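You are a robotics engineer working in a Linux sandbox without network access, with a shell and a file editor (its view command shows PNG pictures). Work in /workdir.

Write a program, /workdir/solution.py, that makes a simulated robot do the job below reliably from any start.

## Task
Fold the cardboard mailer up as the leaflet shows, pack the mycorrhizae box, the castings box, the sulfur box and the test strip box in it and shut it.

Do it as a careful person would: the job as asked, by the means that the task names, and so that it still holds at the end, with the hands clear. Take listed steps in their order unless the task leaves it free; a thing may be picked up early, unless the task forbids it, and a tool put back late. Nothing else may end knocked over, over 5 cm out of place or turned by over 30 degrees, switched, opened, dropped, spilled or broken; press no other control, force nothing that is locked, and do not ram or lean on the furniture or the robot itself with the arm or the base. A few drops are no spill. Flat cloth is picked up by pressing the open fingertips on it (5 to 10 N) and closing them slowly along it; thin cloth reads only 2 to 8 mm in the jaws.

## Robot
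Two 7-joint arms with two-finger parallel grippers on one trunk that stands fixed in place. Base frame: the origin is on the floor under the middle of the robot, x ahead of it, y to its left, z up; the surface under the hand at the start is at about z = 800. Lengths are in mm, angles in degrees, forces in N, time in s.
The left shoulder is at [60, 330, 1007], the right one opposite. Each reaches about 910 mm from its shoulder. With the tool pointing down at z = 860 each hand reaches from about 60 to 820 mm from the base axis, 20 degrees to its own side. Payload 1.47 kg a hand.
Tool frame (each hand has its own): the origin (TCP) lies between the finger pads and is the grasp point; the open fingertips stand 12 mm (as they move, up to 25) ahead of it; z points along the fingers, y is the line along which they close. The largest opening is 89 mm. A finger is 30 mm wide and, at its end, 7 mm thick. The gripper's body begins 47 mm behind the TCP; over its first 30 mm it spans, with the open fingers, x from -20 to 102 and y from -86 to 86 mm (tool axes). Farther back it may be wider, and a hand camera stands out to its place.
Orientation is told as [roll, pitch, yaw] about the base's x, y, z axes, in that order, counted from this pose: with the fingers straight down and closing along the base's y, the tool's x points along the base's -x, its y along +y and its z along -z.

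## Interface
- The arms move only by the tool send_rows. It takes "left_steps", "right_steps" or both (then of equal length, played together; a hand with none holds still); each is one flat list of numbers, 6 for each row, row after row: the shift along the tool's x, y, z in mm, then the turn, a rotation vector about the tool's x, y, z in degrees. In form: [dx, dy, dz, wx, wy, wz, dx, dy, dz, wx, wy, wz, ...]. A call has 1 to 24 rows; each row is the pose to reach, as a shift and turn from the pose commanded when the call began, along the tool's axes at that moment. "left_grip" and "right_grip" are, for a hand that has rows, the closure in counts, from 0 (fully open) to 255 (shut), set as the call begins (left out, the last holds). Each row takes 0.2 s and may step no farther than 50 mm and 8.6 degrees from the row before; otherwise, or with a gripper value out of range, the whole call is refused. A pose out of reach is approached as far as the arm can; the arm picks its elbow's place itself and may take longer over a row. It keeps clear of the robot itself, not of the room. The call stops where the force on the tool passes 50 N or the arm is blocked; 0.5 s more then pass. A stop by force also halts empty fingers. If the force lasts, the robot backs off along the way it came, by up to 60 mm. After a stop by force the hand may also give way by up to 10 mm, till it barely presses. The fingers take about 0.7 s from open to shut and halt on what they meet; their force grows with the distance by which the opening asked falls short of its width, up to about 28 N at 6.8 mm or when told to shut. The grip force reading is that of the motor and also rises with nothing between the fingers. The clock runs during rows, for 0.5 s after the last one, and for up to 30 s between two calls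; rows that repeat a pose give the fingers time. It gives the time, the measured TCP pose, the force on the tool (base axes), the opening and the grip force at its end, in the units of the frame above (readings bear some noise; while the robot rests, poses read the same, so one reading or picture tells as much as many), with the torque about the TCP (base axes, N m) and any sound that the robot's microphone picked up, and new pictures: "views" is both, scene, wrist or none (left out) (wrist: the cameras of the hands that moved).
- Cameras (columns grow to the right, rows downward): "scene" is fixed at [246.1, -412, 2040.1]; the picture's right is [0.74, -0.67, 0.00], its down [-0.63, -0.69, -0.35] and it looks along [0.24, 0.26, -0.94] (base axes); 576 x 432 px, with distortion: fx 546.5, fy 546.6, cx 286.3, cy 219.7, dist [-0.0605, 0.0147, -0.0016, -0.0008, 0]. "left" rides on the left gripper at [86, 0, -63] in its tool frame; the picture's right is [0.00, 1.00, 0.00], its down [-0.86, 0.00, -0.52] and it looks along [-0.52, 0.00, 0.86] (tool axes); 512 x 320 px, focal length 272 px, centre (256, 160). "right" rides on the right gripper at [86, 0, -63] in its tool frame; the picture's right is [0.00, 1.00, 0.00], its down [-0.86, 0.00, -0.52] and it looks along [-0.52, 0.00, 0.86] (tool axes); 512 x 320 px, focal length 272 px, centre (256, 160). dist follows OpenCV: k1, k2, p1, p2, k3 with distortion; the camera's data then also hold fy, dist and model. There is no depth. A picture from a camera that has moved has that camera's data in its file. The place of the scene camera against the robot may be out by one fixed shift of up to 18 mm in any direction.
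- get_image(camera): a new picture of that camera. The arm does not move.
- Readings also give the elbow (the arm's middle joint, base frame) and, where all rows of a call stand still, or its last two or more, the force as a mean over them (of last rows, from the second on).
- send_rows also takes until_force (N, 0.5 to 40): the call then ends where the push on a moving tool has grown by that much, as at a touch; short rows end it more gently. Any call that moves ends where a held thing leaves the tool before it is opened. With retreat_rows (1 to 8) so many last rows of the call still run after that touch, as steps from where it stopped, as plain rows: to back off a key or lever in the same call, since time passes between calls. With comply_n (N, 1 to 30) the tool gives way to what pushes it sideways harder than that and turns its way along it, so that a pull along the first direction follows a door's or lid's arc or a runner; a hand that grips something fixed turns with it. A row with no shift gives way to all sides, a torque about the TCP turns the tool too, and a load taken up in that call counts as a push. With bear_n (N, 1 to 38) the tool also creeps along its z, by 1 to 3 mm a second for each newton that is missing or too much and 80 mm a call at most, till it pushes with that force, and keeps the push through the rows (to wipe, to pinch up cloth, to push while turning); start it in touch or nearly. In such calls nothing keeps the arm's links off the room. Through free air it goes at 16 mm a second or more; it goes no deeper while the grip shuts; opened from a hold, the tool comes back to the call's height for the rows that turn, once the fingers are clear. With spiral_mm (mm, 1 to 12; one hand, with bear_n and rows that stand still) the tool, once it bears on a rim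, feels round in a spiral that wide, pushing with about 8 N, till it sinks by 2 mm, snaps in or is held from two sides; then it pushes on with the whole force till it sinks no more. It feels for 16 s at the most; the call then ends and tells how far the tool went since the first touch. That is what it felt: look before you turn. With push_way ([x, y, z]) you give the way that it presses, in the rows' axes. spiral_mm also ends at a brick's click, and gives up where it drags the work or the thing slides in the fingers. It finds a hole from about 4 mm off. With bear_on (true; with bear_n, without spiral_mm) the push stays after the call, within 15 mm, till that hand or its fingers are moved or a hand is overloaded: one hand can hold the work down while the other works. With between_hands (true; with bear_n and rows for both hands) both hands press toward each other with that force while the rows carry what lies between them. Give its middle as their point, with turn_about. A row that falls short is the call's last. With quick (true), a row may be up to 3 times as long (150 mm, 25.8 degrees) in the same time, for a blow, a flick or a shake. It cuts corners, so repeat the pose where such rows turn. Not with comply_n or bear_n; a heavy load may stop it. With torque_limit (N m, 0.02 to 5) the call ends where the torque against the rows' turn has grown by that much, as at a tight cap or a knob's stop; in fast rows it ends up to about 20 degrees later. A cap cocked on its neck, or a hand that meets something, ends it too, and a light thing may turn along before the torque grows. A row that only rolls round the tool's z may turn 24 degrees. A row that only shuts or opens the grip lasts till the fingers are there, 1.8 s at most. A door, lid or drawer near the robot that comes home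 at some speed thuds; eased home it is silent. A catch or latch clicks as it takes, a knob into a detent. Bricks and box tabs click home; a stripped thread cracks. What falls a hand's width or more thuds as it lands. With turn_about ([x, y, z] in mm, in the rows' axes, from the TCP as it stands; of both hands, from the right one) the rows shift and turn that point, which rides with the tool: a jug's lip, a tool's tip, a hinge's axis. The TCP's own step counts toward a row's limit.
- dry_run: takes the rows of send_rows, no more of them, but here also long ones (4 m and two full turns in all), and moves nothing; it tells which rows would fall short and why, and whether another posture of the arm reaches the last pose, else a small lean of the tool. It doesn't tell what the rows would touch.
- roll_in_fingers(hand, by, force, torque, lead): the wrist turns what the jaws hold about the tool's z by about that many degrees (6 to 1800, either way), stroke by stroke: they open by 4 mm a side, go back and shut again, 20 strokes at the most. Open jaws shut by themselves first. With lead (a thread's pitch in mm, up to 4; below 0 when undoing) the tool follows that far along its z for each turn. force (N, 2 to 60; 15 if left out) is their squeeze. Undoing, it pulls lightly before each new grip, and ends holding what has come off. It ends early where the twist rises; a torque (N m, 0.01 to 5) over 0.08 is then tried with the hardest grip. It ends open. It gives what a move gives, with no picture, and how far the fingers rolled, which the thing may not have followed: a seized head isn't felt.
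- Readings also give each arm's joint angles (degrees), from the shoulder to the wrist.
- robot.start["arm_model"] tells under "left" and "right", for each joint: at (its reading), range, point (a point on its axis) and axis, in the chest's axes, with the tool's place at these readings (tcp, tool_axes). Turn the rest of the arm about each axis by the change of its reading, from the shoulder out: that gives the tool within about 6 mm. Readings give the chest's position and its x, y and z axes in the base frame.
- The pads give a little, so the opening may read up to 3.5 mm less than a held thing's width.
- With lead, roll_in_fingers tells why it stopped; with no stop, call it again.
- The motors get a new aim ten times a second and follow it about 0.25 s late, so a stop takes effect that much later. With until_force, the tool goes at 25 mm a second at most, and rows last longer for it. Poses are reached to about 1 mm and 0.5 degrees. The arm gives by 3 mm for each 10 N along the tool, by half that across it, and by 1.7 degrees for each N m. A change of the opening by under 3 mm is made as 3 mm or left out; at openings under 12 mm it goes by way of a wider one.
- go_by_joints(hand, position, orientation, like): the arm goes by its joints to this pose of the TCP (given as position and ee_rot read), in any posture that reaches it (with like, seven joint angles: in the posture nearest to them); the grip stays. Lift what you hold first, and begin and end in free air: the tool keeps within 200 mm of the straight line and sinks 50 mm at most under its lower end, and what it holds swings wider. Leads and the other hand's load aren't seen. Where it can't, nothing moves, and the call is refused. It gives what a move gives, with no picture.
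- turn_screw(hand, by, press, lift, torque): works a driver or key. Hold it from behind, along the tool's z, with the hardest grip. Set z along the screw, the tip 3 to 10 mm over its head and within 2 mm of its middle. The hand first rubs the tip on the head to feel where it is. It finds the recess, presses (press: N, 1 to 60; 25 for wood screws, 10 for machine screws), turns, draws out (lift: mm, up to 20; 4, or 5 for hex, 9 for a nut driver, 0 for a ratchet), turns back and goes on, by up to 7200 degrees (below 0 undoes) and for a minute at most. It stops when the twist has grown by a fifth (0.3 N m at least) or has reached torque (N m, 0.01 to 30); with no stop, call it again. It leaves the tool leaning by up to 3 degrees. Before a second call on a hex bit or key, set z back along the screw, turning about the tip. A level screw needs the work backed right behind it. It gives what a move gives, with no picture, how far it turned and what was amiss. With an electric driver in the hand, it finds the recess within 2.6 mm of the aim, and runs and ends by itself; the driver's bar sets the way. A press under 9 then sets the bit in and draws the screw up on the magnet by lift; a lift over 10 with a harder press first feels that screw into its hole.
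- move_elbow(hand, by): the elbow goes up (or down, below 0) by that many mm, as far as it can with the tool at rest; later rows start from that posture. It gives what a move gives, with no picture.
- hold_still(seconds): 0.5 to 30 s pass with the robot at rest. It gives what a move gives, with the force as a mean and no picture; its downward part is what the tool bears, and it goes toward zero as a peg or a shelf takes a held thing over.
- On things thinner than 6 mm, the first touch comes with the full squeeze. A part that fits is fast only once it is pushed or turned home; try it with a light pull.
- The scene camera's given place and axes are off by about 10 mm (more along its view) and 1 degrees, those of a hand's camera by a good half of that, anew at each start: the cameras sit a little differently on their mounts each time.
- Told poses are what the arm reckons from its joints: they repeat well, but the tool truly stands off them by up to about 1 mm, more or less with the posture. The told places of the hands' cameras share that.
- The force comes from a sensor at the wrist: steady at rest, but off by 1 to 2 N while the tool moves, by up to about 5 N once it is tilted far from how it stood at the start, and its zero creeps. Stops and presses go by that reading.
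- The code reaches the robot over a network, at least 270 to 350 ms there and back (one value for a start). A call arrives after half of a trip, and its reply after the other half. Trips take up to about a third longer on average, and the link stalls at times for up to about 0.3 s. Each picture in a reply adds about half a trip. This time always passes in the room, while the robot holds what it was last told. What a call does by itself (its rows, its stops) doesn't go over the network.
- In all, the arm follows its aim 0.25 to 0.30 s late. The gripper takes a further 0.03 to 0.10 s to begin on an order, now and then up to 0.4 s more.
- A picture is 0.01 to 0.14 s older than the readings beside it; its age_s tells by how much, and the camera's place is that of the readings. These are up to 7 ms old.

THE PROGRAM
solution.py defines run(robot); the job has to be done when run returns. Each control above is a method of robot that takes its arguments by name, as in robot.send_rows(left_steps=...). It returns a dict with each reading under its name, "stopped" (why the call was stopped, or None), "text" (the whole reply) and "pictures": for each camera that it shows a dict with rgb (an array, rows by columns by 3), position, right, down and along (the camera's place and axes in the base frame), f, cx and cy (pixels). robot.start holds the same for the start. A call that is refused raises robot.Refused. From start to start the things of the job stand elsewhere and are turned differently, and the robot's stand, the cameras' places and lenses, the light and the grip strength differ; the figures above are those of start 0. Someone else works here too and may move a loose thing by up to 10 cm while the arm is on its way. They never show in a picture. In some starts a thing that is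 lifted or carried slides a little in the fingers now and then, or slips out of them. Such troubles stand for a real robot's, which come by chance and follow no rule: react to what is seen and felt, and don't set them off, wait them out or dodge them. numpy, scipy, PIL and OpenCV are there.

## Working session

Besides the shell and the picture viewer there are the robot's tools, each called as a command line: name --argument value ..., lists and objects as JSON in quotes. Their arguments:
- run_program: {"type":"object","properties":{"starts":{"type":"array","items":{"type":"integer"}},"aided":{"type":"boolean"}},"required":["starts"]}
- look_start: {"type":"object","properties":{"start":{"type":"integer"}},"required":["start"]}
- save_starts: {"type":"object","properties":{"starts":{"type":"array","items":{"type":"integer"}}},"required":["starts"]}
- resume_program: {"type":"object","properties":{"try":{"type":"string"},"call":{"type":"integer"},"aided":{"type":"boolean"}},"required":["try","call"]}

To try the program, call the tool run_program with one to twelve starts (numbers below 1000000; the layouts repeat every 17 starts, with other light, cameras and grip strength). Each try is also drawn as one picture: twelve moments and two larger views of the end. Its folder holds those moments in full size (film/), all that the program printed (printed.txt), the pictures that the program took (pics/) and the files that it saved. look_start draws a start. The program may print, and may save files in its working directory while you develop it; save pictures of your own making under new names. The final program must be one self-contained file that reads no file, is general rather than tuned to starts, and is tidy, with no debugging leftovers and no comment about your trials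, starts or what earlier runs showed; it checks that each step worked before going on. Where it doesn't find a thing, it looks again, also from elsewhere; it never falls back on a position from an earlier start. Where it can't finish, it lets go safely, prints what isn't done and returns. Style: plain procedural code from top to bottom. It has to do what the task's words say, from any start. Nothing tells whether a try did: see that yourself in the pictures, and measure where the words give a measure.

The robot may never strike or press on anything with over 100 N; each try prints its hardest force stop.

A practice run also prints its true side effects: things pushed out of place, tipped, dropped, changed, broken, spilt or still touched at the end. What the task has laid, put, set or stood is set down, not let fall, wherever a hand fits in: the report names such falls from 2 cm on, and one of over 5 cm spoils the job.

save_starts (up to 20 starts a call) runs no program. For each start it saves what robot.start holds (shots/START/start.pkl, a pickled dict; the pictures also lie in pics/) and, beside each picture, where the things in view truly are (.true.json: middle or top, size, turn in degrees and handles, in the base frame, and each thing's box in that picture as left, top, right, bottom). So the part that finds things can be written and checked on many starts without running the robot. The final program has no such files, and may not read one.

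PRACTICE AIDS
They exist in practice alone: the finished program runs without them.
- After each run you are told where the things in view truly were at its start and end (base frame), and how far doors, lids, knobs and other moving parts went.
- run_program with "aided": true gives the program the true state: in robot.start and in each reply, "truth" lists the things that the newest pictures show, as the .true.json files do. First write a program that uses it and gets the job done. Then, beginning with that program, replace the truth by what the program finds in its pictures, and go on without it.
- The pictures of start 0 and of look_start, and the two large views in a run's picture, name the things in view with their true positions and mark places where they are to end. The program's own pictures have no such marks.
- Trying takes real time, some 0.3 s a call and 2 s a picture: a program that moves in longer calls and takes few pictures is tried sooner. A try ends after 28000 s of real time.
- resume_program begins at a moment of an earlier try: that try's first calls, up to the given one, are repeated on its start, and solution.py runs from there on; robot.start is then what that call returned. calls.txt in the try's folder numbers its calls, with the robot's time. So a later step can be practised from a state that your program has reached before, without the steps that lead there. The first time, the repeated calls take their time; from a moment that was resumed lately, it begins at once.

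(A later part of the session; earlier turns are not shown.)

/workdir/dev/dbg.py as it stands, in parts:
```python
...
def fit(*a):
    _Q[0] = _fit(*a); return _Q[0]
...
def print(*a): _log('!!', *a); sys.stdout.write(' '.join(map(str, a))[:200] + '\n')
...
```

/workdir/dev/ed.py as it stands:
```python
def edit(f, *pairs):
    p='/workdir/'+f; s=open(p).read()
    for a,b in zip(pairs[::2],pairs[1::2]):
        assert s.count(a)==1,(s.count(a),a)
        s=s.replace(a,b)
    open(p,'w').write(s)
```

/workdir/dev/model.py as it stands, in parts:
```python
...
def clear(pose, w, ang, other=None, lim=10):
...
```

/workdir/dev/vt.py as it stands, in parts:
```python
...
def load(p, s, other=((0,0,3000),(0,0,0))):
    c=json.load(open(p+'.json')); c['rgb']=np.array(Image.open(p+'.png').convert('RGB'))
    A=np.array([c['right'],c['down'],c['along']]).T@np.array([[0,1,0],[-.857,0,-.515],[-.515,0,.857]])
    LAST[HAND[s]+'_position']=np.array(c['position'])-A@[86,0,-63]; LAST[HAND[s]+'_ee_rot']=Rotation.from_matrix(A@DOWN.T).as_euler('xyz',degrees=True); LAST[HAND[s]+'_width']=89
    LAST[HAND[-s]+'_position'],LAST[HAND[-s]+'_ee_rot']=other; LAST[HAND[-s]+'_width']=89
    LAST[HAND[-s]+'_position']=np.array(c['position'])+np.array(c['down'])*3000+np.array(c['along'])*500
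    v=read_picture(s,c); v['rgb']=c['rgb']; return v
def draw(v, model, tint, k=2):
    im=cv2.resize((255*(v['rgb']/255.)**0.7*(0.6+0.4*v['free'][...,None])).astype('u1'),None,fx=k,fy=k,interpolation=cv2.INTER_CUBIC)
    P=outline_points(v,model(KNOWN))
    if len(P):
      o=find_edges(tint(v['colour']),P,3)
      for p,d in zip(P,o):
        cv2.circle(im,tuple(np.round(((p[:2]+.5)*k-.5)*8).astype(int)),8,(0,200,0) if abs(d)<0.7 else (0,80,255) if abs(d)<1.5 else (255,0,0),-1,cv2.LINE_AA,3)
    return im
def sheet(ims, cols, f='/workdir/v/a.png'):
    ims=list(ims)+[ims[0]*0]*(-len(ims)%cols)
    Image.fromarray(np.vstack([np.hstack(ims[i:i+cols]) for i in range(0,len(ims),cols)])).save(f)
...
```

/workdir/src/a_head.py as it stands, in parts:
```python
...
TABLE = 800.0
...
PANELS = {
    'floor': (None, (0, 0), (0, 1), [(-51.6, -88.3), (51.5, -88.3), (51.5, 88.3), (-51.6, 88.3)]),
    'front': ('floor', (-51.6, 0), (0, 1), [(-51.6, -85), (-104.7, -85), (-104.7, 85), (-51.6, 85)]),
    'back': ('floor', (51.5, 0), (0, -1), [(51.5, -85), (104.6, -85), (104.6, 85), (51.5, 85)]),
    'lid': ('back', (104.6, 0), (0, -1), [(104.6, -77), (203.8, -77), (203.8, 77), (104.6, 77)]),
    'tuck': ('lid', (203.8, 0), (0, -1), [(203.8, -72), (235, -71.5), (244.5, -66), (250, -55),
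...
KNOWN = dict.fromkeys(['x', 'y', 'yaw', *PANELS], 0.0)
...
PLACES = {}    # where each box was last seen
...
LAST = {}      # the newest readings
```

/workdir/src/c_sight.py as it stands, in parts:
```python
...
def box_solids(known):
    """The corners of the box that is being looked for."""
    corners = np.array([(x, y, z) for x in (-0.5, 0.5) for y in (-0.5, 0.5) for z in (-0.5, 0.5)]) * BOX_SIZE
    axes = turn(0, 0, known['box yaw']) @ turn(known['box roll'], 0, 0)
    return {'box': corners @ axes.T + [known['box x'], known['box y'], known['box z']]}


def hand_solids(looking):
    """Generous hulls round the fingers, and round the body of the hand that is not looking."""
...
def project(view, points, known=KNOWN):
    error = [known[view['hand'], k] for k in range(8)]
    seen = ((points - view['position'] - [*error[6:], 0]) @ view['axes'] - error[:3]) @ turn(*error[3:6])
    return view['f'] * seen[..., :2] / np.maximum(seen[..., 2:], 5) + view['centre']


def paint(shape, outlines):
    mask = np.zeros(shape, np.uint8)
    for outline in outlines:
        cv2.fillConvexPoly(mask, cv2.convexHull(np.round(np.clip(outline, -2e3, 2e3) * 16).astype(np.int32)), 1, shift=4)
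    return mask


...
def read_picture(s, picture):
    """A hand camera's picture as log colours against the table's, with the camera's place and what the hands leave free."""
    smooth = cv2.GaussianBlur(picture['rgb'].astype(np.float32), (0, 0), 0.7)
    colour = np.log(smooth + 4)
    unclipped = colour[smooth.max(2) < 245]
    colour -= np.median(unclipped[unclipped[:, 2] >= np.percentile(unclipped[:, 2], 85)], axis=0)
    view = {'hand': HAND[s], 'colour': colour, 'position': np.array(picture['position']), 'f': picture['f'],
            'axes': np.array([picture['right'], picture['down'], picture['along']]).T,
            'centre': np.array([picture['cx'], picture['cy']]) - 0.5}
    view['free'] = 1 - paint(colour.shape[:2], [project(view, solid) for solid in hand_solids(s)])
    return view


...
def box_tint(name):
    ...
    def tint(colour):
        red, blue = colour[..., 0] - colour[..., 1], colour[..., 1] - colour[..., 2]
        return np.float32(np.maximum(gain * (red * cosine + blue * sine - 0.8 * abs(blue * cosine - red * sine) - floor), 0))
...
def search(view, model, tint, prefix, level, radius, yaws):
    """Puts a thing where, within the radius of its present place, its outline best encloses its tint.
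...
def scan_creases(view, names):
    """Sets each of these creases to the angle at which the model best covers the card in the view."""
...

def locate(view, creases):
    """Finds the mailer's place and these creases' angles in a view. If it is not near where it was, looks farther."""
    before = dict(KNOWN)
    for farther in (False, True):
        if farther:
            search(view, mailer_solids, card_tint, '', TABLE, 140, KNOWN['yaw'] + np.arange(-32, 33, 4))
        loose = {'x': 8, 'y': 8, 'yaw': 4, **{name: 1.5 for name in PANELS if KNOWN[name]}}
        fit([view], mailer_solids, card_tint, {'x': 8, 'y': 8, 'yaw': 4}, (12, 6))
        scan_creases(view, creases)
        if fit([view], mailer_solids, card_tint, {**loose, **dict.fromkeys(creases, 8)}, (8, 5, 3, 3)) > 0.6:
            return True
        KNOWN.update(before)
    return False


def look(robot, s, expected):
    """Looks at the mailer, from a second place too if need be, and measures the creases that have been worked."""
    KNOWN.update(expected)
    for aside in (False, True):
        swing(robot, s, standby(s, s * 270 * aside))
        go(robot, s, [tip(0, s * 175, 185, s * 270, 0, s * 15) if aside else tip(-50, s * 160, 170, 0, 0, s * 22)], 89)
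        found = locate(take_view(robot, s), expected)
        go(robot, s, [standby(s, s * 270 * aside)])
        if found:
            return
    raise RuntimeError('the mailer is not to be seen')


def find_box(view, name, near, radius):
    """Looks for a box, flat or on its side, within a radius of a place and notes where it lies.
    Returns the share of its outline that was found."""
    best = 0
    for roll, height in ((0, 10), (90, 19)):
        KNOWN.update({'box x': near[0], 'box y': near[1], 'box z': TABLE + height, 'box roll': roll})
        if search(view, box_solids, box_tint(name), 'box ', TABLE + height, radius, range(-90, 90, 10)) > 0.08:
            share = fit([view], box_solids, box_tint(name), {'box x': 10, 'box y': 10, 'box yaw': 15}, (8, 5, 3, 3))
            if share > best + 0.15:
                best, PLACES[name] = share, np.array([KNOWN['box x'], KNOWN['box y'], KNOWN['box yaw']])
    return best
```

```bash
cd /workdir; sed -n '/== raise the front/,/== raise the back/p' runs/068_start3/log.txt | cut -c1-170 | grep -v "swing:\|look:"; sed -n '/== raise the back/,$p' runs/068_start3/log.txt | cut -c1-170 | grep -v "swing:\|look:" | head -24
```

```text
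== raise the front wall t=56
26 hold:275 R(78,-10,15) w71
27 bear_down:247 R(78,-11,4.7) F(3.3,-0.9,18) w73
28 raise_front_edge:565 L(-89,30,23) w45 [r (3.9,-0.2,17)]
29 catch_edge:259 L(-88,29,10) w45 [r (3.8,-0.7,17)]
30 catch_edge:262 L(-88,30,2.2) w45 [r (3.7,-1.2,17)]
31 catch_edge:262 L(-88,30,1.8) F(-0.3,1.2,1.9) w45 [r (3.9,-1.2,17)]
32 catch_edge:265 L(-80,29,1.4) F(-7.4,2.7,6.5) w47 [r (4.2,-1.0,17)]
33 raise_front_edge:567 L(-34,28,121) F(-10,4.0,8.2) w47 [r (4.5,-0.8,16)] F=9 B=42 lw=2 rw=2 @[532, -99, 1, 43]
34 raise_front_edge:567 L(-2.8,28,143) F(-2.8,0.4,2.8) w46 [r (4.1,-0.6,16)] F=7 B=61 @[545, -99, 1, 61]
35 raise_front_edge:568 L(-95,32,75) w45 [r (3.7,-0.9,17)] F=1 B=26 @[523, -99, 1, 26]
36 fold_front:587 L(-91,30,14) w0 [r (3.8,-0.8,17)] B=23 @[522, -99, 1, 23]
37 lift:241 R(85,-12,41) w71 NOTE stopped in row 4 (right hand): the held thing left the tool; the commanded pose is now the measured one
38 lift:241 R(92,-11,83) w71
39 fold_front:589 R(1.9,-0.7,81) w71
40 hold:275 R(0.5,0.4,44) w71
41 bear_down:247 [l (-1.4,1.3,-4.1)] R(-1.2,0.4,6.6) F(-0.8,-0.7,22) w74 F=41 @[518, -99, 1, 0]
42 fold_front:591 L(-25,29,33) F(-3.3,0.4,0.7) w0 [r (-0.5,-1.0,22)] F=132 lw=0 rw=0
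43 fold_front:591 L(-22,29,30) F(-4.8,0.2,3.5) w0 [r (-0.3,-0.7,22)] F=136 lfe=-3 rfe=-3
44 fold_front:592 [l (-4.0,-0.3,3.1)] [r (-0.2,-0.7,22)] lfe=-4 rfe=-4
45 fold_front:593 L(-100,200,148) w0 [r (-0.1,-0.7,22)] F=81 lfe=-1 rfe=-1
46 lift:241 R(15,-0.7,53) w71 @[518, -99, 1, 7] NOTE stopped in row 4 (right hand): the held thing left the tool; the commanded pose is now the measured one
47 lift:241 R(48,-1.0,148) w71 @[523, -99, 1, 23]
48 fold_front:595 R(-50,-210,177) w71
   SEEN True 0.66 err (21,1.1,-0.2) F=68/81 B=-5/23
!! Could not raise the front wall: the front wall does not stand
53 ease_off:740 R(-75,-211,177) w71
54 ease_off:741 R(-75,-211,182) w84
55 withdraw:1011 R(-80,-259,182) w84
57 ease_off:740 L(-50,210,183) w88
58 ease_off:741 L(-50,210,183) w88
59 withdraw:1011 L(-80,260,184) w88
   SEEN True 0.65 err (16,0.5,-0.2) F=74/81 B=-4/23
67 raise_front_edge:565 L(-88,30,21) w44 @[536, -97, -5, 11]
68 catch_edge:259 L(-88,30,11) w44 F=83 @[546, -98, -6, 16]
69 catch_edge:262 L(-88,29,2.0) w44 @[552, -99, -7, 10]
70 catch_edge:262 L(-87,29,1.8) F(0.1,-0.3,2.2) w44
71 catch_edge:265 L(-78,30,1.6) F(-4.7,-0.2,7.6) w46 @[562, -100, -8, 8]
72 raise_front_edge:567 L(-27,31,117) w44 F=81 @[567, -100, -9, 24]
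73 raise_front_edge:567 L(0.5,30,142) w44
74 raise_front_edge:568 L(-98,30,77) w44
75 fold_front:587 L(-90,30,14) w0
76 lift:241 R(93,-9.2,205) w84 NOTE right hand out of reach, approached as far as the arm can: row 5 (row 5: the arm is stretched; short by 16.0 mm and 0.0 degrees)
77 fold_front:589 R(3.6,-1.3,86) w84 @[562, -99, -9, 0]
78 hold:275 R(-0.7,0.3,45) w71
79 bear_down:247 R(0.2,-0.6,6.8) F(5.3,0.1,20) w74
80 fold_front:591 L(-25,30,32) F(-0.8,0,1.1) w0 [r (4.9,0,20)] F=101
81 fold_front:591 L(-22,30,29) F(-0.9,0.1,1.6) w0 [r (4.9,0.1,20)] F=106
82 fold_front:592 [r (5.2,0.1,20)]
83 fold_front:593 L(-99,199,150) w0 [r (4.4,0.4,20)] F=81
84 lift:241 R(16,-0.9,53) w70 NOTE stopped in row 4 (right hand): the held thing left the tool; the commanded pose is now the measured one
85 lift:241 R(48,-0.2,148) w70
86 fold_front:595 R(-49,-210,175) w70
   SEEN True 0.92 err (-0.3,-0.3,0.5) F=77/81 B=24/23
== raise the back wall t=235
== raise the back wall t=235
93 hold:275 R(-16,-0.3,19) w70
94 bear_down:247 R(-14,0.2,5.9) F(2.5,-2.2,20) w74
95 fold_back:615 L(164,160,69) w0 [r (2.5,-1.7,20)] NOTE left hand out of reach, approached as far as the arm can: row 14 (row 14: the arm is stretched; short by 9.0 mm a
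96 fold_back:616 L(167,130,33) w0 [r (2.6,-1.6,20)] NOTE left hand out of reach, approached as far as the arm can: row 2 (row 2: the arm is stretched; short by 24.0 mm an
97 fold_back:617 L(157,128,37) F(0.1,1.6,-0.6) w0 [r (1.9,-1.9,21)] B=24 NOTE left hand out of reach, approached as far as the arm can: row 1 (row 1: the arm is stretched
98 lift:241 R(-27,0.2,55) w70 @[561, -101, -10, 10] NOTE stopped in row 4 (right hand): the held thing left the tool; the commanded pose is now the measured one
99 lift:241 R(-50,-0.2,130) w70 F=78 @[563, -101, -9, 24]
100 fold_back:619 R(-50,-209,176) w70
102 fold_back:621 R(-0.3,-163,136) w70
103 hold:275 R(0.2,-159,14) w70 @[558, -100, -9, 0]
104 bear_down:247 R(-0.2,-159,7.1) F(-0.8,1.9,24) w74
105 fold_back:623 L(109,89,83) w0 [r (-2.1,1.9,24)] B=20 lwg=16 NOTE left hand out of reach, approached as far as the arm can: row 7 (row 7: the arm is stretched; short b
106 fold_back:624 [r (-1.3,2.3,24)]
107 fold_back:625 L(12,60,90) F(-0.1,-0.7,-0.9) w0 [r (-1.5,2.5,24)] NOTE left hand out of reach, approached as far as the arm can: row 8 (row 8: the arm is stretched; sh
108 fold_back:625 L(-50,209,170) w0 [r (-0.9,2.6,23)]
109 lift:241 R(-0.4,-176,53) w72 NOTE stopped in row 4 (right hand): the held thing left the tool; the commanded pose is now the measured one
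110 lift:241 R(-2.9,-210,146) w72
111 fold_back:627 R(-50,-211,177) w72
   SEEN True 0.90 err (-0.5,0.2,0.1) F=77/78 B=20/20 LID=-0/-0 lwg=0/16
!! Could not raise the back wall: the back wall does not stand
116 ease_off:740 L(-51,210,172) w0
117 ease_off:741 L(-52,209,170) w14
118 withdraw:1011 L(-80,260,169) w14
```

```bash
cd /workdir && for r in 16 7; do sed -n '/== lock the right/,/Could not lock/p' runs/068_start$r/log.txt | cut -c1-150 | grep -v "swing:\|look:" | sed -n '10,40p'; echo; done
```

```text
150 ease_off:741 L(1.8,85,11) w14 F=82 lfe=87 lbe=84
151 pinch_ears:723 L(1.8,85,10) w14
152 pinch_ears:724 L(1.6,85,19) w14 B=81
153 pinch_ears:725 L(1.5,85,21) w3 lfe=89 lbe=89
154 pinch_ears:732 L(1.0,85,16) F(1.3,0.3,17) w3 F=87 B=86
155 pinch_ears:732 L(1.3,85,15) F(3.1,-0.4,18) w3
156 pinch_ears:732 L(1.0,85,12) F(4.9,-0.9,15) w3 F=92 B=91
157 roll_lining:762 [l (3.6,-1.1,14)] R(-10,-95,60) F(-0.5,-1.4,0.3) w0 rfe=89 rbe=89 rw=86 @[513, 95, 3, 0]
158 roll_lining:763 [l (1.2,2.9,15)] R(-7.3,-81,57) F(0,-2.4,19) w0 lfe=90 rfe=96 lbe=91 rbe=96 rwg=-3 rw=91 rrim=62 rlin=27 @[514, 99, 4, 0]
159 roll_lining:764 [l (1.5,2.6,15)] [r (-0.1,-2.4,18)] rfe=90 rbe=90 rrim=64
160 roll_lining:765 [l (0.7,2.9,16)] R(-11,-128,110) w0 F=93 rwg=-2 rrim=35 rlin=30
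161 roll_lining:766 [l (2.3,2.5,14)] R(-50,-210,169) w0 B=92 LID=-1
163 press_tab_home:783 [l (3.4,1.7,12)] R(27,-133,53) F(-0.6,-2.4,4.2) w30 rbe=88 rw=50 rrim=55 rlin=38
164 press_tab_home:784 [l (0.6,2.2,14)] R(27,-83,66) F(-0.6,-3.2,0.8) w30 rbe=89 rwg=-3 lw=2 rw=82 rrim=50 rlin=36
165 press_tab_home:786 [l (2.7,2.2,14)] R(26,-72,30) F(-0.2,0.5,2.3) w30 rwg=-1 rw=88 rrim=67 rlin=85
166 press_tab_home:787 [l (2.2,1.8,14)] R(26,-82,24) F(0.1,5.3,3.7) w13 rw=90 rrim=70 rlin=110
167 press_tab_home:789 [l (0.6,1.4,16)] R(26,-81,24) F(0.1,7.1,2.4) w10 @[512, 98, 4, 0]
168 press_tab_home:790 [l (1.8,1.3,14)] R(25,-81,24) w15 rlin=107
169 press_tab_home:793 R(26,-85,18) F(-2.2,-0.2,3.5) w16 rlin=110 NOTE stopped in row 14 (right hand): the force on the tool changed by as much as was
170 press_tab_home:794 R(27,-86,22) F(-2.2,1.4,-0.3) w16 @[513, 96, 3, 1]
171 press_tab_home:789 R(27,-85,23) F(-2.5,2.9,0.0) w10 lfe=89 lbe=89 rrim=68 rlin=112 @[513, 94, 3, 1]
172 press_tab_home:790 R(27,-85,22) F(-1.1,1.4,-0.9) w16 @[512, 96, 3, 1]
173 press_tab_home:793 R(27,-85,18) F(-0.3,-0.4,3.9) w16 rrim=70 rlin=109 NOTE stopped in row 14 (right hand): the force on the tool changed by as muc
174 press_tab_home:794 R(26,-86,21) F(-0.6,2.2,0.2) w16
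175 press_tab_home:789 R(26,-84,22) F(-1.7,2.5,0.1) w9 rlin=112
176 press_tab_home:790 R(27,-86,23) F(-1.3,2.0,-1.4) w16 rrim=68
177 press_tab_home:793 R(28,-84,19) F(-1.6,-0.7,4.1) w15 rrim=69 rlin=109 NOTE stopped in row 15 (right hand): the force on the tool changed by as muc
178 press_tab_home:794 R(27,-85,21) F(-0.4,1.3,0.2) w16
179 press_tab_home:789 R(26,-85,23) F(-0.2,3.1,0.3) w9 rlin=111
180 press_tab_home:790 [l (-0.9,-1.0,3.9)] R(28,-85,22) F(-0.4,1.0,-0.5) w16 rrim=68
181 press_tab_home:793 R(27,-84,18) F(-1.8,-1.5,4.0) w16 rrim=69 rlin=110 NOTE stopped in row 14 (right hand): the force on the tool changed by as muc

149 ease_off:741 L(0.5,86,11) w14 F=82 lbe=84
150 pinch_ears:723 L(1.6,85,9.3) w14
151 pinch_ears:724 L(2.1,85,21) w14 B=82
152 pinch_ears:725 L(1.0,86,20) w3 lbe=90
153 pinch_ears:732 L(1.3,86,16) F(0.6,-0.4,14) w3 F=87 B=87
154 pinch_ears:732 L(1.1,86,13) F(3.3,-1.1,12) w3 F=90 B=90
155 roll_lining:762 [l (2.6,-1.1,12)] R(-10,-95,59) F(-0.5,-0.6,0.9) w0 rfe=89 rbe=89 rw=84
156 roll_lining:763 [l (1.0,1.3,12)] R(-7.3,-81,56) F(-3.5,-0.9,18) w0 rfe=94 rbe=94 rw=91 rrim=80 @[511, -58, 6, 0]
157 roll_lining:764 [l (0.6,1.7,12)] [r (-1.8,-1.1,18)] rfe=90 rbe=90 rrim=82
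158 roll_lining:765 [l (0.8,1.5,11)] R(-10,-128,111) w0 F=92 rrim=46
159 roll_lining:766 [l (1.5,1.3,10)] R(-50,-210,170) w0 B=93 lw=2
161 press_tab_home:783 [l (-0.6,1.8,11)] R(27,-134,52) F(1.1,-1.0,2.5) w30 rfe=88 rbe=88 rwg=-1 rw=49 rrim=61 rlin=28
162 press_tab_home:784 [l (-0.5,2.3,12)] R(27,-85,65) F(0.1,-6.1,1.8) w30 rwg=-3 rw=78 rrim=58 rlin=33
163 press_tab_home:786 [l (0.4,2.4,12)] R(25,-73,28) F(-1.3,1.4,2.1) w29 rfe=89 rbe=89 rwg=-1 rw=88 rrim=62 rlin=94
164 press_tab_home:787 [l (1.2,0.9,11)] R(26,-83,24) F(-2.3,5.7,3.5) w14 rw=90 rrim=64 rlin=116
165 press_tab_home:789 [l (1.4,-0.3,10)] R(26,-82,23) F(-1.7,6.5,3.9) w9 @[511, -60, 6, 0]
166 press_tab_home:790 [l (1.7,-0.3,11)] R(26,-81,23) F(-0.3,1.3,0.4) w16 rrim=66 rlin=109
167 press_tab_home:793 R(26,-86,19) F(-2.0,0.3,4.6) w16 rrim=69 rlin=111 NOTE stopped in row 12 (right hand): the force on the tool changed by as much
168 press_tab_home:794 R(26,-86,21) F(-1.1,2.0,-0.1) w16
169 press_tab_home:789 R(27,-84,22) F(-1.2,2.7,0.2) w10 @[511, -62, 6, 1]
170 press_tab_home:790 R(28,-86,23) F(-1.2,1.9,-0.8) w16 rlin=109
171 press_tab_home:793 R(27,-85,18) F(-1.4,0.8,4.1) w16 NOTE stopped in row 13 (right hand): the force on the tool changed by as much as was asked; th
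172 press_tab_home:794 R(27,-85,21) w16
173 press_tab_home:789 R(26,-84,23) F(-0.6,2.9,0.0) w10 rlin=111
174 press_tab_home:790 R(27,-86,23) F(-0.9,2.0,-0.5) w16 rlin=109
175 press_tab_home:793 R(27,-85,19) F(-1.4,1.0,3.3) w16 rlin=108 NOTE stopped in row 12 (right hand): the force on the tool changed by as much as was 
176 press_tab_home:794 R(27,-85,21) F(-0.6,1.7,0.0) w16
177 press_tab_home:789 R(26,-84,22) F(-1.0,2.9,0.1) w10 rlin=111
178 press_tab_home:790 R(28,-85,23) F(-1.0,1.7,-0.9) w16 rlin=109
179 press_tab_home:793 R(28,-84,18) F(-1.1,1.3,3.6) w16 NOTE stopped in row 14 (right hand): the force on the tool changed by as much as was asked; th
180 press_tab_home:794 R(26,-86,21) F(-0.5,3.0,0.2) w16
```

```bash
cd /workdir && sed -n '/Could not lock/,/== pack/p' runs/068_start7/log.txt | cut -c1-150 | grep -v "swing:\|look:\|withdraw\|ease_off\|let_go" | tail -n +9
```

```text
213 pinch_ears:732 L(0.9,86,11) F(5.2,-3.5,12) w3 F=92 B=92
216 pinch_ears:723 L(1.6,85,8.9) w14
217 pinch_ears:724 L(1.6,86,21) w14
218 pinch_ears:725 L(1.5,85,21) w3 B=81 lbe=90
219 pinch_ears:732 L(1.7,86,15) F(2.6,-1.7,13) w3 F=88 B=87 lbe=89
220 pinch_ears:732 L(1.4,86,14) F(2.0,-1.6,13) w3 F=90 B=89
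222 press_tab_home:783 [l (2.2,-1.7,12)] R(26,-134,51) F(-0.9,-1.4,2.4) w30 rbe=86 rw=50 rrim=56
223 press_tab_home:784 [l (1.7,-1.3,12)] R(26,-82,65) w30 rfe=89 rbe=89 rw=87 rrim=49 rlin=58
224 press_tab_home:786 [l (1.7,-1.2,11)] R(27,-75,28) F(0,-0.5,1.1) w30 rrim=68 rlin=86
225 press_tab_home:787 R(27,-82,24) F(0.1,0,1.0) w12 rw=90 rrim=70 rlin=107 NOTE stopped in row 4 (right hand): the held thing left the tool; the comm
226 press_tab_home:787 R(27,-83,24) F(-0.5,3.4,1.3) w11
227 press_tab_home:789 R(27,-84,24) F(0.8,5.1,5.0) w9 rlin=110
228 press_tab_home:790 R(27,-84,24) w15 rlin=108
229 press_tab_home:793 R(26,-85,16) F(-1.2,-0.4,4.5) w16 rrim=94 rlin=86 NOTE heard: click stopped in row 15 (right hand): the force on the tool chang
230 press_tab_home:794 R(28,-86,21) F(-0.6,1.5,0.2) w16
231 press_tab_home:789 R(26,-84,23) F(-0.3,3.1,0.3) w10 rlin=88
232 press_tab_home:790 R(27,-85,23) F(0.2,1.0,-0.4) w16 rrim=91
233 press_tab_home:795 R(26,-85,23) w24
234 press_tab_home:796 R(2.1,-145,162) w24 F=91 B=91
   SEEN True 0.98 err (0.2,0.5,0.6) F=100/91 B=91/91 rw=90/90 rrim=85/91 rlin=94/88
== raise the left wall t=585
243 clamp_wall:747 R(-12,-84,62) w27
244 clamp_wall:748 R(-5.0,-85,24) w27
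245 clamp_wall:749 R(-4.3,-86,24) w10 rlin=90 @[518, -65, 7, 0]
246 bear_down:247 R(-4.6,-85,24) F(1.4,-0.2,21) w10
247 raise_side:697 L(-26,181,47) w45 [r (1.0,0.1,21)]
248 catch_edge:259 L(-27,181,11) w45 [r (0.7,-0.7,22)]
249 catch_edge:262 L(-26,181,2.8) F(-1.1,0.4,4.6) w45 [r (1.0,-0.1,21)]
250 catch_edge:265 L(-25,174,2.7) F(-2.3,11,6.4) w48 [r (0.9,-0.3,21)]
251 raise_side:700 L(-25,150,53) F(-1.9,4.5,7.9) w47 [r (0.6,-0.8,21)] lw=-0 lrim=3 llin=65
252 raise_side:701 L(-26,166,49) w45 [r (0.9,-1.0,21)] lrim=1 llin=30
253 raise_side:702 L(-26,141,36) F(0.1,1.3,0.6) w45 [r (0.9,-0.4,20)] lw=6 lrim=6 llin=45
254 raise_side:703 L(-26,157,26) F(1.7,-6.2,0.7) w3 [r (1.2,-0.1,20)] llin=47
255 raise_side:704 L(-21,137,62) F(-4.8,0.6,-0.2) w3 [r (0.7,1.2,20)] lw=34 lrim=8 rrim=92 llin=48 rlin=88 @[520, -62, 5, 2]
256 raise_side:705 L(-10,46,82) F(-0.3,1.1,2.2) w28 [r (2.1,2.3,18)] lw=90 lrim=12 llin=59 @[519, -63, 6, 0]
257 raise_side:707 [r (1.8,2.0,18)]
258 raise_side:708 L(-49,210,168) w28 [r (2.2,2.4,18)] llin=31
   SEEN True 0.99 err (0.6,-1.7,0.6) F=100/91 lw=50/50 rrim=85/92 llin=33/31 rlin=94/88
== lock the left wall t=633
266 clamp_wall:747 R(-11,-85,61) F(1.0,0.6,-0.8) w28
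267 clamp_wall:748 R(-4.9,-85,25) w28
268 clamp_wall:749 R(-5.2,-85,25) w10 @[518, -66, 7, 0]
269 bear_down:247 R(-4.0,-84,24) F(0.9,0,24) w10 @[519, -64, 7, 0]
270 roll_lining:762 L(-10,95,59) w0 [r (0.3,-0.4,24)] lw=88
271 roll_lining:763 L(-8.3,82,55) F(-1.3,3.8,18) w0 [r (1.3,-1.8,22)] lfe=102 lbe=101 lw=91 lrim=91 @[520, -66, 6, 0]
272 roll_lining:764 [l (-1.7,3.4,17)] [r (1.1,-2.0,23)] lfe=98 lbe=97 lrim=93
273 roll_lining:765 L(-10,128,110) w0 [r (1.0,-1.7,21)] lrim=53
274 roll_lining:766 L(-49,210,171) F(0.3,0.1,1.0) w0 [r (1.0,-1.5,22)]
276 press_tab_home:783 L(26,133,51) F(-0.2,0.3,4.2) w30 [r (1.4,-1.5,21)] lbe=86 lw=50 lrim=73 llin=33
277 press_tab_home:784 L(26,82,65) F(-0.5,-0.3,1.2) w30 [r (1.0,-1.9,22)] lbe=89 lw=87 lrim=53 llin=31
278 press_tab_home:786 L(27,75,29) F(0.5,-1.6,2.8) w30 [r (1.5,-1.2,20)] lfe=89 lw=89 lrim=98 llin=53
279 press_tab_home:787 L(27,80,29) F(1.6,-4.3,11) w18 [r (1.2,-1.6,21)] lrim=80 llin=88
280 press_tab_home:789 L(27,82,29) F(-0.2,-1.4,12) w14 [r (1.7,-1.6,21)] lw=90 lrim=71 llin=103
281 press_tab_home:790 L(27,84,28) F(0.2,-1.0,1.7) w16 [r (1.6,-1.6,21)] lrim=78 llin=101
282 press_tab_home:793 L(28,83,17) F(0.8,0.2,5.9) w16 lrim=94 llin=85 NOTE heard: click stopped in row 15 (left hand): the force on the tool changed b
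283 press_tab_home:794 L(26,86,21) F(0.4,-1.5,1.3) w16
284 press_tab_home:789 L(26,84,23) F(-0.4,-3.2,1.5) w10 llin=87
285 press_tab_home:790 L(27,85,23) F(0.3,-1.4,1.8) w16 lrim=92
286 press_tab_home:795 L(26,85,22) F(0.1,-1.1,1.5) w24
287 press_tab_home:796 L(0,145,163) F(0.2,-1.0,1.7) w24
   SEEN True 0.99 err (0.7,-1.7,0.1) F=87/90 B=90/90 lw=91/90 lrim=85/92 rrim=85/92 llin=94/88 rlin=94/87
== pack the mycorrhizae box t=708
```

```bash
cd /workdir && sed -n '/== raise the right/,/Could not/p' runs/068_start1/log.txt | cut -c1-170 | tail -14; sed -n '/== pack/,/Could not/p' runs/068_start7/log.txt | cut -c1-170; grep -h "SEEN" runs/068_start{16,7,1}/log.txt | cut -c9-110
```

```text
124 hold:275 L(-12,44,21) w0
125 bear_down:247 L(-8.8,46,2.6) F(4.0,-0.3,20) w0 F=85 lfe=80
126 raise_side:697 [l (3.6,0.8,20)] R(-27,-182,46) w45
127 catch_edge:259 [l (3.7,0,20)] R(-26,-181,11) w45
128 catch_edge:262 [l (3.6,0.1,20)] R(-26,-180,2.4) w45
129 catch_edge:262 [l (3.6,-0.1,20)] R(-26,-181,2.1) F(-1.6,0.1,4.7) w45
130 catch_edge:265 [l (3.5,0.5,20)] R(-25,-174,2.2) F(-0.4,-11,7.5) w47
131 raise_side:700 [l (3.2,1.2,20)] R(-25,-153,53) F(-3.8,-11,13) w46 rrim=1 rlin=55
132 raise_side:701 [l (2.3,1.4,20)] R(-26,-166,49) w45 rlin=25
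133 raise_side:702 [l (2.2,1.4,20)] R(-26,-141,36) w45 rw=8 rrim=7 rlin=40
134 raise_side:703 [l (2.1,-0.3,20)] R(-27,-157,24) F(0.4,9.0,0.3) w3 lfe=78 rw=6 rlin=45
135 raise_side:704 [l (3.6,-3.3,20)] R(-22,-135,60) F(-3.6,2.8,-3.2) w3 rw=40 rlin=42 @[466, -22, 5, 1]
136 raise_side:705 R(-21,-134,61) w28 F=81 lfe=75 rw=34 rlin=39 @[466, -19, 4, 0] NOTE stopped in row 2 (left hand): the force on the tool passed its limit at 50 N (the r
!! Could not raise the right wall: a move was stopped: stopped in row 2 (left hand): the force on the tool passed its limit at 50 N (the readings are from after the stop)
== pack the mycorrhizae box t=708
296 seek_box:834 L(-110,231,183) w88
297 seek_box:835
   BOX myco 0.47 at (-59,261) err (1.5,-1.4,0.9) z 810.0 tilt 0
298 seek_box:836 L(-50,209,183) w88
299 pick_box:863 L(-59,258,123) w88
300 pick_box:866
   BOX myco not found
!! Could not pack the mycorrhizae box: it is not where it was
True 0.94 err (-0.2,0.5,0.2) 
True 0.92 err (-0.7,-0.1,0.3) F=82/81 B=25/24
True 0.94 err (0,0.3,-0.2) F=81/81 B=83/83 LID=1/1
True 0.93 err (-0.3,0.1,-0.1) F=81/76 lfe=84/87 lbe=84/84
True 0.95 err (-1.0,0.1,-0.5) rfe=84/88 rbe=84/82
True 0.89 err (-0.6,1.2,0.0) lfe=84/77 rw=50/50 rlin=33/30
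True 0.85 err (-0.3,0.8,0.5) F=91/82 B=83/83 rbe=89/82 rw=50/51 rrim=85/39 rlin=94/66
True 0.93 err (-0.3,1.0,0.6) F=91/82 rbe=89/82 rw=50/51 rrim=85/39 rlin=15/66
True 0.86 err (0,0.6,0.5) F=90/82 B=83/83 rbe=89/82 rw=51/51 rrim=85/39 rlin=94/70
True 0.92 err (0,0.4,0.5) F=90/82 rbe=89/82 rw=51/51 rrim=85/39 rlin=20/70
True 0.85 err (-0.3,0.3,0) F=91/82 B=83/83 rbe=89/82 rw=51/51 rrim=85/39 rlin=94/70
True 0.89 err (-0.2,0.4,0.0) F=91/82 rbe=89/82 rw=50/51 rrim=85/39 rlin=20/70
True 0.88 err (-0.5,0.5,0.3) F=91/82 B=82/83 rbe=89/82 rw=51/51 rrim=85/39 rlin=94/72
True 0.95 err (-0.8,-1.0,-0.2) 
True 0.89 err (-1.2,-0.8,-0.3) F=80/81 B=25/25
True 0.94 err (-0.8,-1.2,0.1) F=81/81 B=82/83 LID=2/1
True 0.92 err (-0.2,-1.0,0.2) lfe=84/88 lbe=84/84
True 0.95 err (-1.4,-0.3,0.2) rfe=84/87 rbe=84/83
True 0.95 err (-0.3,-0.4,0.5) F=81/87 rw=52/51 rrim=0/9 rlin=34/26
True 0.85 err (-0.8,-1.1,0.7) F=90/82 B=83/83 rbe=89/83 rw=51/51 rrim=85/49 rlin=94/65
True 0.91 err (-0.8,-1.0,0.8) F=90/82 rbe=89/83 rw=51/51 rrim=85/49 rlin=24/65
True 0.98 err (0.2,0.5,0.6) F=100/91 B=91/91 rw=90/90 rrim=85/91 rlin=94/88
True 0.99 err (0.6,-1.7,0.6) F=100/91 lw=50/50 rrim=85/92 llin=33/31 rlin=94/88
True 0.99 err (0.7,-1.7,0.1) F=87/90 B=90/90 lw=91/90 lrim=85/92 rrim=85/92 llin=94/88 rlin=94/87
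True 0.96 err (-0.9,1.1,0.1) 
True 0.88 err (-0.5,1.1,0.6) F=80/81 B=25/25
True 0.94 err (-0.3,0.6,0.1) F=81/81 B=82/82 LID=3/1
True 0.91 err (-1.2,0.9,0.0) F=81/74 lfe=84/86 lbe=84/81
True 0.91 err (-0.8,0.7,0.5) rfe=84/88 rbe=84/82
True 0.91 err (-0.7,2.2,0.4) lfe=84/74 rw=14/15 rlin=24/25
True 0.87 err (-0.5,2.0,0.6) lfe=84/70 rw=51/52 rlin=36/29
True 0.82 err (0.2,0.7,0.1) F=90/81 B=82/82 rbe=89/82 rw=50/52 rrim=85/42 rlin=94/66
True 0.91 err (0.3,1.0,0.1) F=90/81 rbe=89/82 rw=50/52 rrim=85/42 rlin=16/66
True 0.82 err (-0.2,1.3,0.2) F=90/81 B=82/82 rbe=89/82 rw=50/52 rrim=85/42 rlin=94/66
True 0.90 err (-0.4,1.3,0.3) F=90/81 rbe=89/82 rw=50/52 rrim=85/42 rlin=17/66
True 0.84 err (0,1.2,0.6) F=90/81 B=82/82 rbe=89/82 rw=51/52 rrim=85/42 rlin=94/70
True 0.90 err (0,1.4,0.6) F=90/81 rbe=89/82 rw=51/52 rrim=85/42 rlin=22/70
True 0.83 err (-0.7,1.4,0.0) F=90/81 B=82/82 rbe=89/82 rw=51/52 rrim=85/42 rlin=94/71
```

```bash
cd /workdir && cat dev/vt.py; python3 - <<'EOF'
import pickle, cv2, numpy as np
vs=[]
with open('runs/068_start7/views.pkl','rb') as f:
    while True:
        try: vs.append(pickle.load(f))
        except EOFError: break
sel=[v for v in vs if v['n'] in (297,300)]
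im=np.hstack([cv2.imdecode(v['pic']['rgb'],1) for v in sel])
cv2.imwrite('/tmp/a.png', im[...,::-1])
EOF
```

```text
import json, pickle, sys, time, glob
from PIL import Image
exec(open('/workdir/src/a_head.py').read()); exec(open('/workdir/src/b_motion.py').read()); exec(open('/workdir/src/c_sight.py').read())
def load(p, s, other=((0,0,3000),(0,0,0))):
    c=json.load(open(p+'.json')); c['rgb']=np.array(Image.open(p+'.png').convert('RGB'))
    A=np.array([c['right'],c['down'],c['along']]).T@np.array([[0,1,0],[-.857,0,-.515],[-.515,0,.857]])
    LAST[HAND[s]+'_position']=np.array(c['position'])-A@[86,0,-63]; LAST[HAND[s]+'_ee_rot']=Rotation.from_matrix(A@DOWN.T).as_euler('xyz',degrees=True); LAST[HAND[s]+'_width']=89
    LAST[HAND[-s]+'_position'],LAST[HAND[-s]+'_ee_rot']=other; LAST[HAND[-s]+'_width']=89
    LAST[HAND[-s]+'_position']=np.array(c['position'])+np.array(c['down'])*3000+np.array(c['along'])*500
    v=read_picture(s,c); v['rgb']=c['rgb']; return v
def draw(v, model, tint, k=2):
    im=cv2.resize((255*(v['rgb']/255.)**0.7*(0.6+0.4*v['free'][...,None])).astype('u1'),None,fx=k,fy=k,interpolation=cv2.INTER_CUBIC)
    P=outline_points(v,model(KNOWN))
    if len(P):
      o=find_edges(tint(v['colour']),P,3)
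      for p,d in zip(P,o):
        cv2.circle(im,tuple(np.round(((p[:2]+.5)*k-.5)*8).astype(int)),8,(0,200,0) if abs(d)<0.7 else (0,80,255) if abs(d)<1.5 else (255,0,0),-1,cv2.LINE_AA,3)
    return im
def sheet(ims, cols, f='/workdir/v/a.png'):
    ims=list(ims)+[ims[0]*0]*(-len(ims)%cols)
    Image.fromarray(np.vstack([np.hstack(ims[i:i+cols]) for i in range(0,len(ims),cols)])).save(f)
def rect(v,lim,s,z=3,grid=10):
    u=np.arange(lim[0],lim[1],1/s); w=np.arange(lim[3],lim[2],-1/s); U,V=np.meshgrid(u,w)
    P=np.stack([U,V,U*0+z],-1)@turn(0,0,KNOWN['yaw']).T+[KNOWN['x'],KNOWN['y'],800]
    im=cv2.remap(v['rgb'],project(v,P).astype('f4'),None,cv2.INTER_CUBIC); im=(255*(im/255.)**0.6).astype('u1')
    for n,(_,_,_,o) in PANELS.items():
        cv2.polylines(im,[np.round((np.array(o)-[lim[0],lim[3]])*[s,-s]*8).astype('i4')],True,(255,0,0),1,cv2.LINE_AA,3)
    return im
```

View /tmp/a.png

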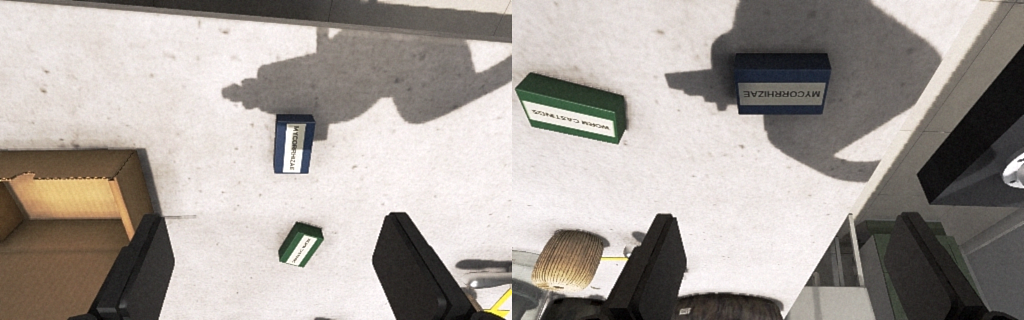

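```bash
cd /workdir && cat >> dev/vt.py <<'EOF'
def views(run):
    vs = []
    with open('/workdir/runs/%s/views.pkl' % run, 'rb') as f:
        while True:
            try: vs.append(pickle.load(f))
            except EOFError: return vs
def use(r):
    KNOWN.update(r['known']); PLACES.clear(); PLACES.update(r['places']); LAST.update(r['last'])
    pic = dict(r['pic'], rgb=cv2.imdecode(r['pic']['rgb'], 1)); v = read_picture(r['s'], pic); v['rgb'] = pic['rgb']; return v
EOF
cat > /tmp/t.py <<'EOF'
exec(open('/workdir/dev/vt.py').read())
ims=[]
for r in views('068_start7'):
    if r['n'] in (297,300):
        v=use(r); name='mycorrhizae box'; near=PLACES[name]
        KNOWN.update({'box x': near[0], 'box y': near[1], 'box z': 810, 'box roll': 0})
        print(search(v, box_solids, box_tint(name), 'box ', 810, 130, range(-90,90,10)), KNOWN['box x'],KNOWN['box y'],KNOWN['box yaw'], r['box'][name])
        print(fit([v], box_solids, box_tint(name), {'box x': 10, 'box y': 10, 'box yaw': 15}, (8, 5, 3, 3)), KNOWN['box x'],KNOWN['box y'],KNOWN['box yaw'])
        t=box_tint(name)(v['colour']); ims+= [draw(v,box_solids,box_tint(name),1), np.dstack([np.clip(t*255,0,255)]*3).astype('u1')]
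        print(v['rgb'][105,280], v['rgb'][65,280], v['colour'][105,280], v['rgb'][150,100], v['rgb'][30,330])
sheet(ims,2,'/tmp/a.png')
EOF
python3 /tmp/t.py
```

```text
0.3791322112083435 444.7325441711462 189.67514135434217 10 (443.0, 189.0, 810.0, 3.0, 0)
0.3898305084745763 444.36183144128995 188.80397702025354 6.6225090064429
[117 109 107] [128 124 117] [-0.7103381 -0.7430124 -0.7613516] [70 56 43] [234 223 216]
0.0 314.4652348811763 57.573872625388674 80 (443.0, 189.0, 810.0, 3.0, 0)
0.0 314.4652348811763 57.573872625388674 80.0
[52 53 59] [25 27 35] [-1.3337426 -1.2957878 -1.2134328] [234 227 223] [94 89 85]
```

View /tmp/a.png

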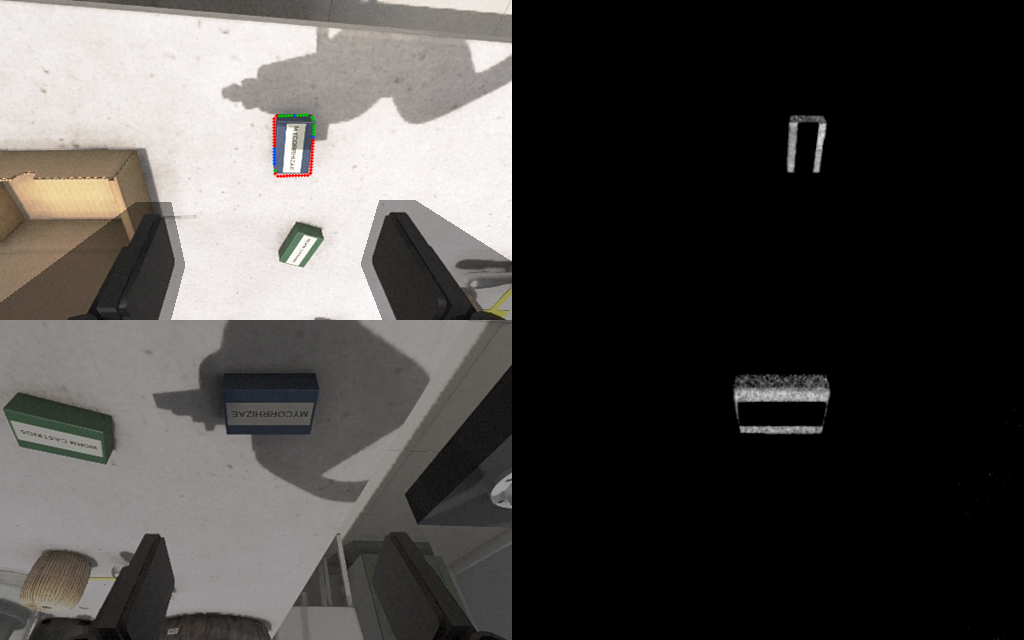

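```bash
cd /workdir && cat > /tmp/e4.py <<'EOF'
import sys; sys.path.insert(0, '/workdir/dev')
from ed import edit
s = open('/workdir/src/c_sight.py').read()
edit('src/c_sight.py',
'''    view['free'] = 1 - paint(colour.shape[:2], [project(view, solid) for solid in hand_solids(s)])
''', '''    clouds = [np.linspace(solid[:, None], solid[None], 12).reshape(-1, 3) for solid in hand_solids(s)]
    clouds = [cloud[(cloud - view['position']) @ view['axes'][:, 2] > 10] for cloud in clouds]
    view['free'] = 1 - paint(colour.shape[:2], [project(view, cloud) for cloud in clouds if len(cloud)])
''',
s[s.index("def locate("):s.index("def look(")],
'''def locate(view, creases):
    """Finds the mailer's place and these creases' angles in a view. If it is not near where it was, looks farther.
    With its back wall only a little bent it may rest on the lid instead of the floor."""
    before, found = dict(KNOWN), []
    for farther in (False, True):
        for tipped in [0, KNOWN['back']][:1 + (15 < KNOWN['back'] < 40)]:
            KNOWN['floor'] = tipped
            if farther:
                search(view, mailer_solids, card_tint, '', TABLE, 140, KNOWN['yaw'] + np.arange(-32, 33, 4))
            loose = {'x': 8, 'y': 8, 'yaw': 4, **{name: 1.5 for name in PANELS if KNOWN[name]}}
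            fit([view], mailer_solids, card_tint, {'x': 8, 'y': 8, 'yaw': 4}, (12, 6))
            scan_creases(view, creases)
            share = fit([view], mailer_solids, card_tint, {**loose, **dict.fromkeys(creases, 8)}, (8, 5, 3, 3))
            if share > 0.8:
                return True
            found.append((share, dict(KNOWN)))
            KNOWN.update(before)
    share, known = max(found, key=lambda entry: entry[0])
    if share > 0.65:
        KNOWN.update(known)
    return share > 0.65


''',
s[s.index("    best = 0\n    for roll"):],
'''    best, tint, shape = 0, box_tint(name), view['free'].shape
    for roll, height in ((0, 10), (90, 19)):
        KNOWN.update({'box x': near[0], 'box y': near[1], 'box z': TABLE + height, 'box roll': roll})
        if search(view, box_solids, tint, 'box ', TABLE + height, radius, range(-90, 90, 10)) < 0.08:
            continue
        around = cv2.dilate(paint(shape, [project(view, box_solids(KNOWN)['box'])]), np.ones((15, 15)))
        tinted = np.argwhere(cv2.medianBlur(tint(view['colour']), 3) * around > 0.15)[:, ::-1]
        silhouette = cv2.GaussianBlur(np.float32(paint(shape, [tinted] if len(tinted) else [])), (0, 0), 1)
        share = fit([view], box_solids, lambda colour: silhouette, {'box x': 10, 'box y': 10, 'box yaw': 15}, (8, 5, 3, 3))
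        if share > best + 0.15:
            best, PLACES[name] = share, np.array([KNOWN['box x'], KNOWN['box y'], KNOWN['box yaw']])
    return best
''')
edit('src/a_head.py', "'floor': (None, (0, 0), (0, 1),", "'floor': (None, (51.5, 0), (0, 1),")
EOF
python3 /tmp/e4.py; cat > /tmp/t.py <<'EOF'
exec(open('/workdir/dev/vt.py').read())
for run in ('068_start7','068_start1','068_start3','068_start16'):
  V=views(run)
  for r in V:
    if ('survey' in r['who'] and r is not V[0] and r['n']<9) or 'seek_box' in r['who'] or 'pick_box' in r['who']:
        if r['n']>301: break
        v=use(r); KNOWN.update({k:x for k,x in V[-1]['known'].items() if isinstance(k,tuple)}); o=''
        for name,t in V[-1]['box'].items():
            if (t[1]>r['true']['y'])!=(r['s']>0): continue
            q=find_box(v,name,np.array(t[:2])+[20,-30],150)
            o+=' | %s %.2f %s'%(name[:4],q,np.round([*(PLACES[name][:2]-t[:2]),(PLACES[name][2]-t[3]+90)%180-90],1) if q else '')
        print(run[4:],r['n'],o)
  if run=='068_start3':
    for r in V:
      if 'look' in r['who'] and r['n']<66:
        v=use(r); t0=time.time(); print(r['n'],locate(v,['front','back']), {k:round(KNOWN[k],1) for k in ('x','y','yaw','floor','front','back')}, r['true']['x'], time.time()-t0)
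EOF
python3 /tmp/t.py
```

```text
start7 4  | myco 0.76 [ 1.1 -0.4  1.3] | cast 0.89 [-0.3 -0.5  3.1]
start7 5  | sulf 0.74 [-0.2  0.1 -0.4] | test 1.00 [-0.4  0.   0.7]
start7 8  | myco 0.77 [0.9 0.1 0.7] | cast 0.00 
start7 297  | myco 0.69 [ 0.9 -0.1  1.5] | cast 0.81 [-0.2 -0.7  3.8]
start7 300  | myco 0.62 [0.1 0.5 0.2] | cast 0.76 [-1.8 -0.3 -0.2]
start1 4  | myco 0.89 [1.1 0.2 0.3] | cast 0.92 [-0.8  0.7  2.1]
start1 5  | sulf 0.93 [1.7 1.6 0.5] | test 0.83 [1.9 2.4 0.8]
start1 8  | myco 0.48 [-0.6 -2.4  0.9] | cast 0.85 [-7.3 -5.   0.1]
start3 4  | myco 1.00 [0.1 0.6 0.1] | cast 1.00 [0.1 0.7 0.2]
start3 5  | sulf 0.81 [-0.2  0.8 -1. ] | test 1.00 [-1.   0.9  0.4]
start3 8  | myco 0.83 [ 0.6  0.6 -1. ] | cast 0.91 [ 0.6 -3.8 -0.2]
22 True {'x': np.float64(517.9), 'y': np.float64(-99.1), 'yaw': np.float64(0.8), 'floor': 0, 'front': np.float64(0.3), 'back': np.float64(0.1)} 518.0 0.09126067161560059
51 True {'x': np.float64(518.2), 'y': np.float64(-99.1), 'yaw': np.float64(0.6), 'floor': np.float64(23.4), 'front': np.float64(79.7), 'back': np.float64(23.6)} 523.0 0.18578743934631348
63 True {'x': np.float64(538.9), 'y': np.float64(-98.5), 'yaw': np.float64(0.8), 'floor': 0, 'front': np.float64(73.9), 'back': np.float64(-4.0)} 523.0 0.23443365097045898
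start16 4  | myco 0.68 [-0.1 -0.6  1.1] | cast 1.00 [ 0.7 -0.4  0.6]
start16 5  | sulf 0.73 [ 1.1  1.3 -2.2] | test 1.00 [ 0.9  0.7 -0.2]
start16 8  | myco 0.00  | cast 0.00 
```

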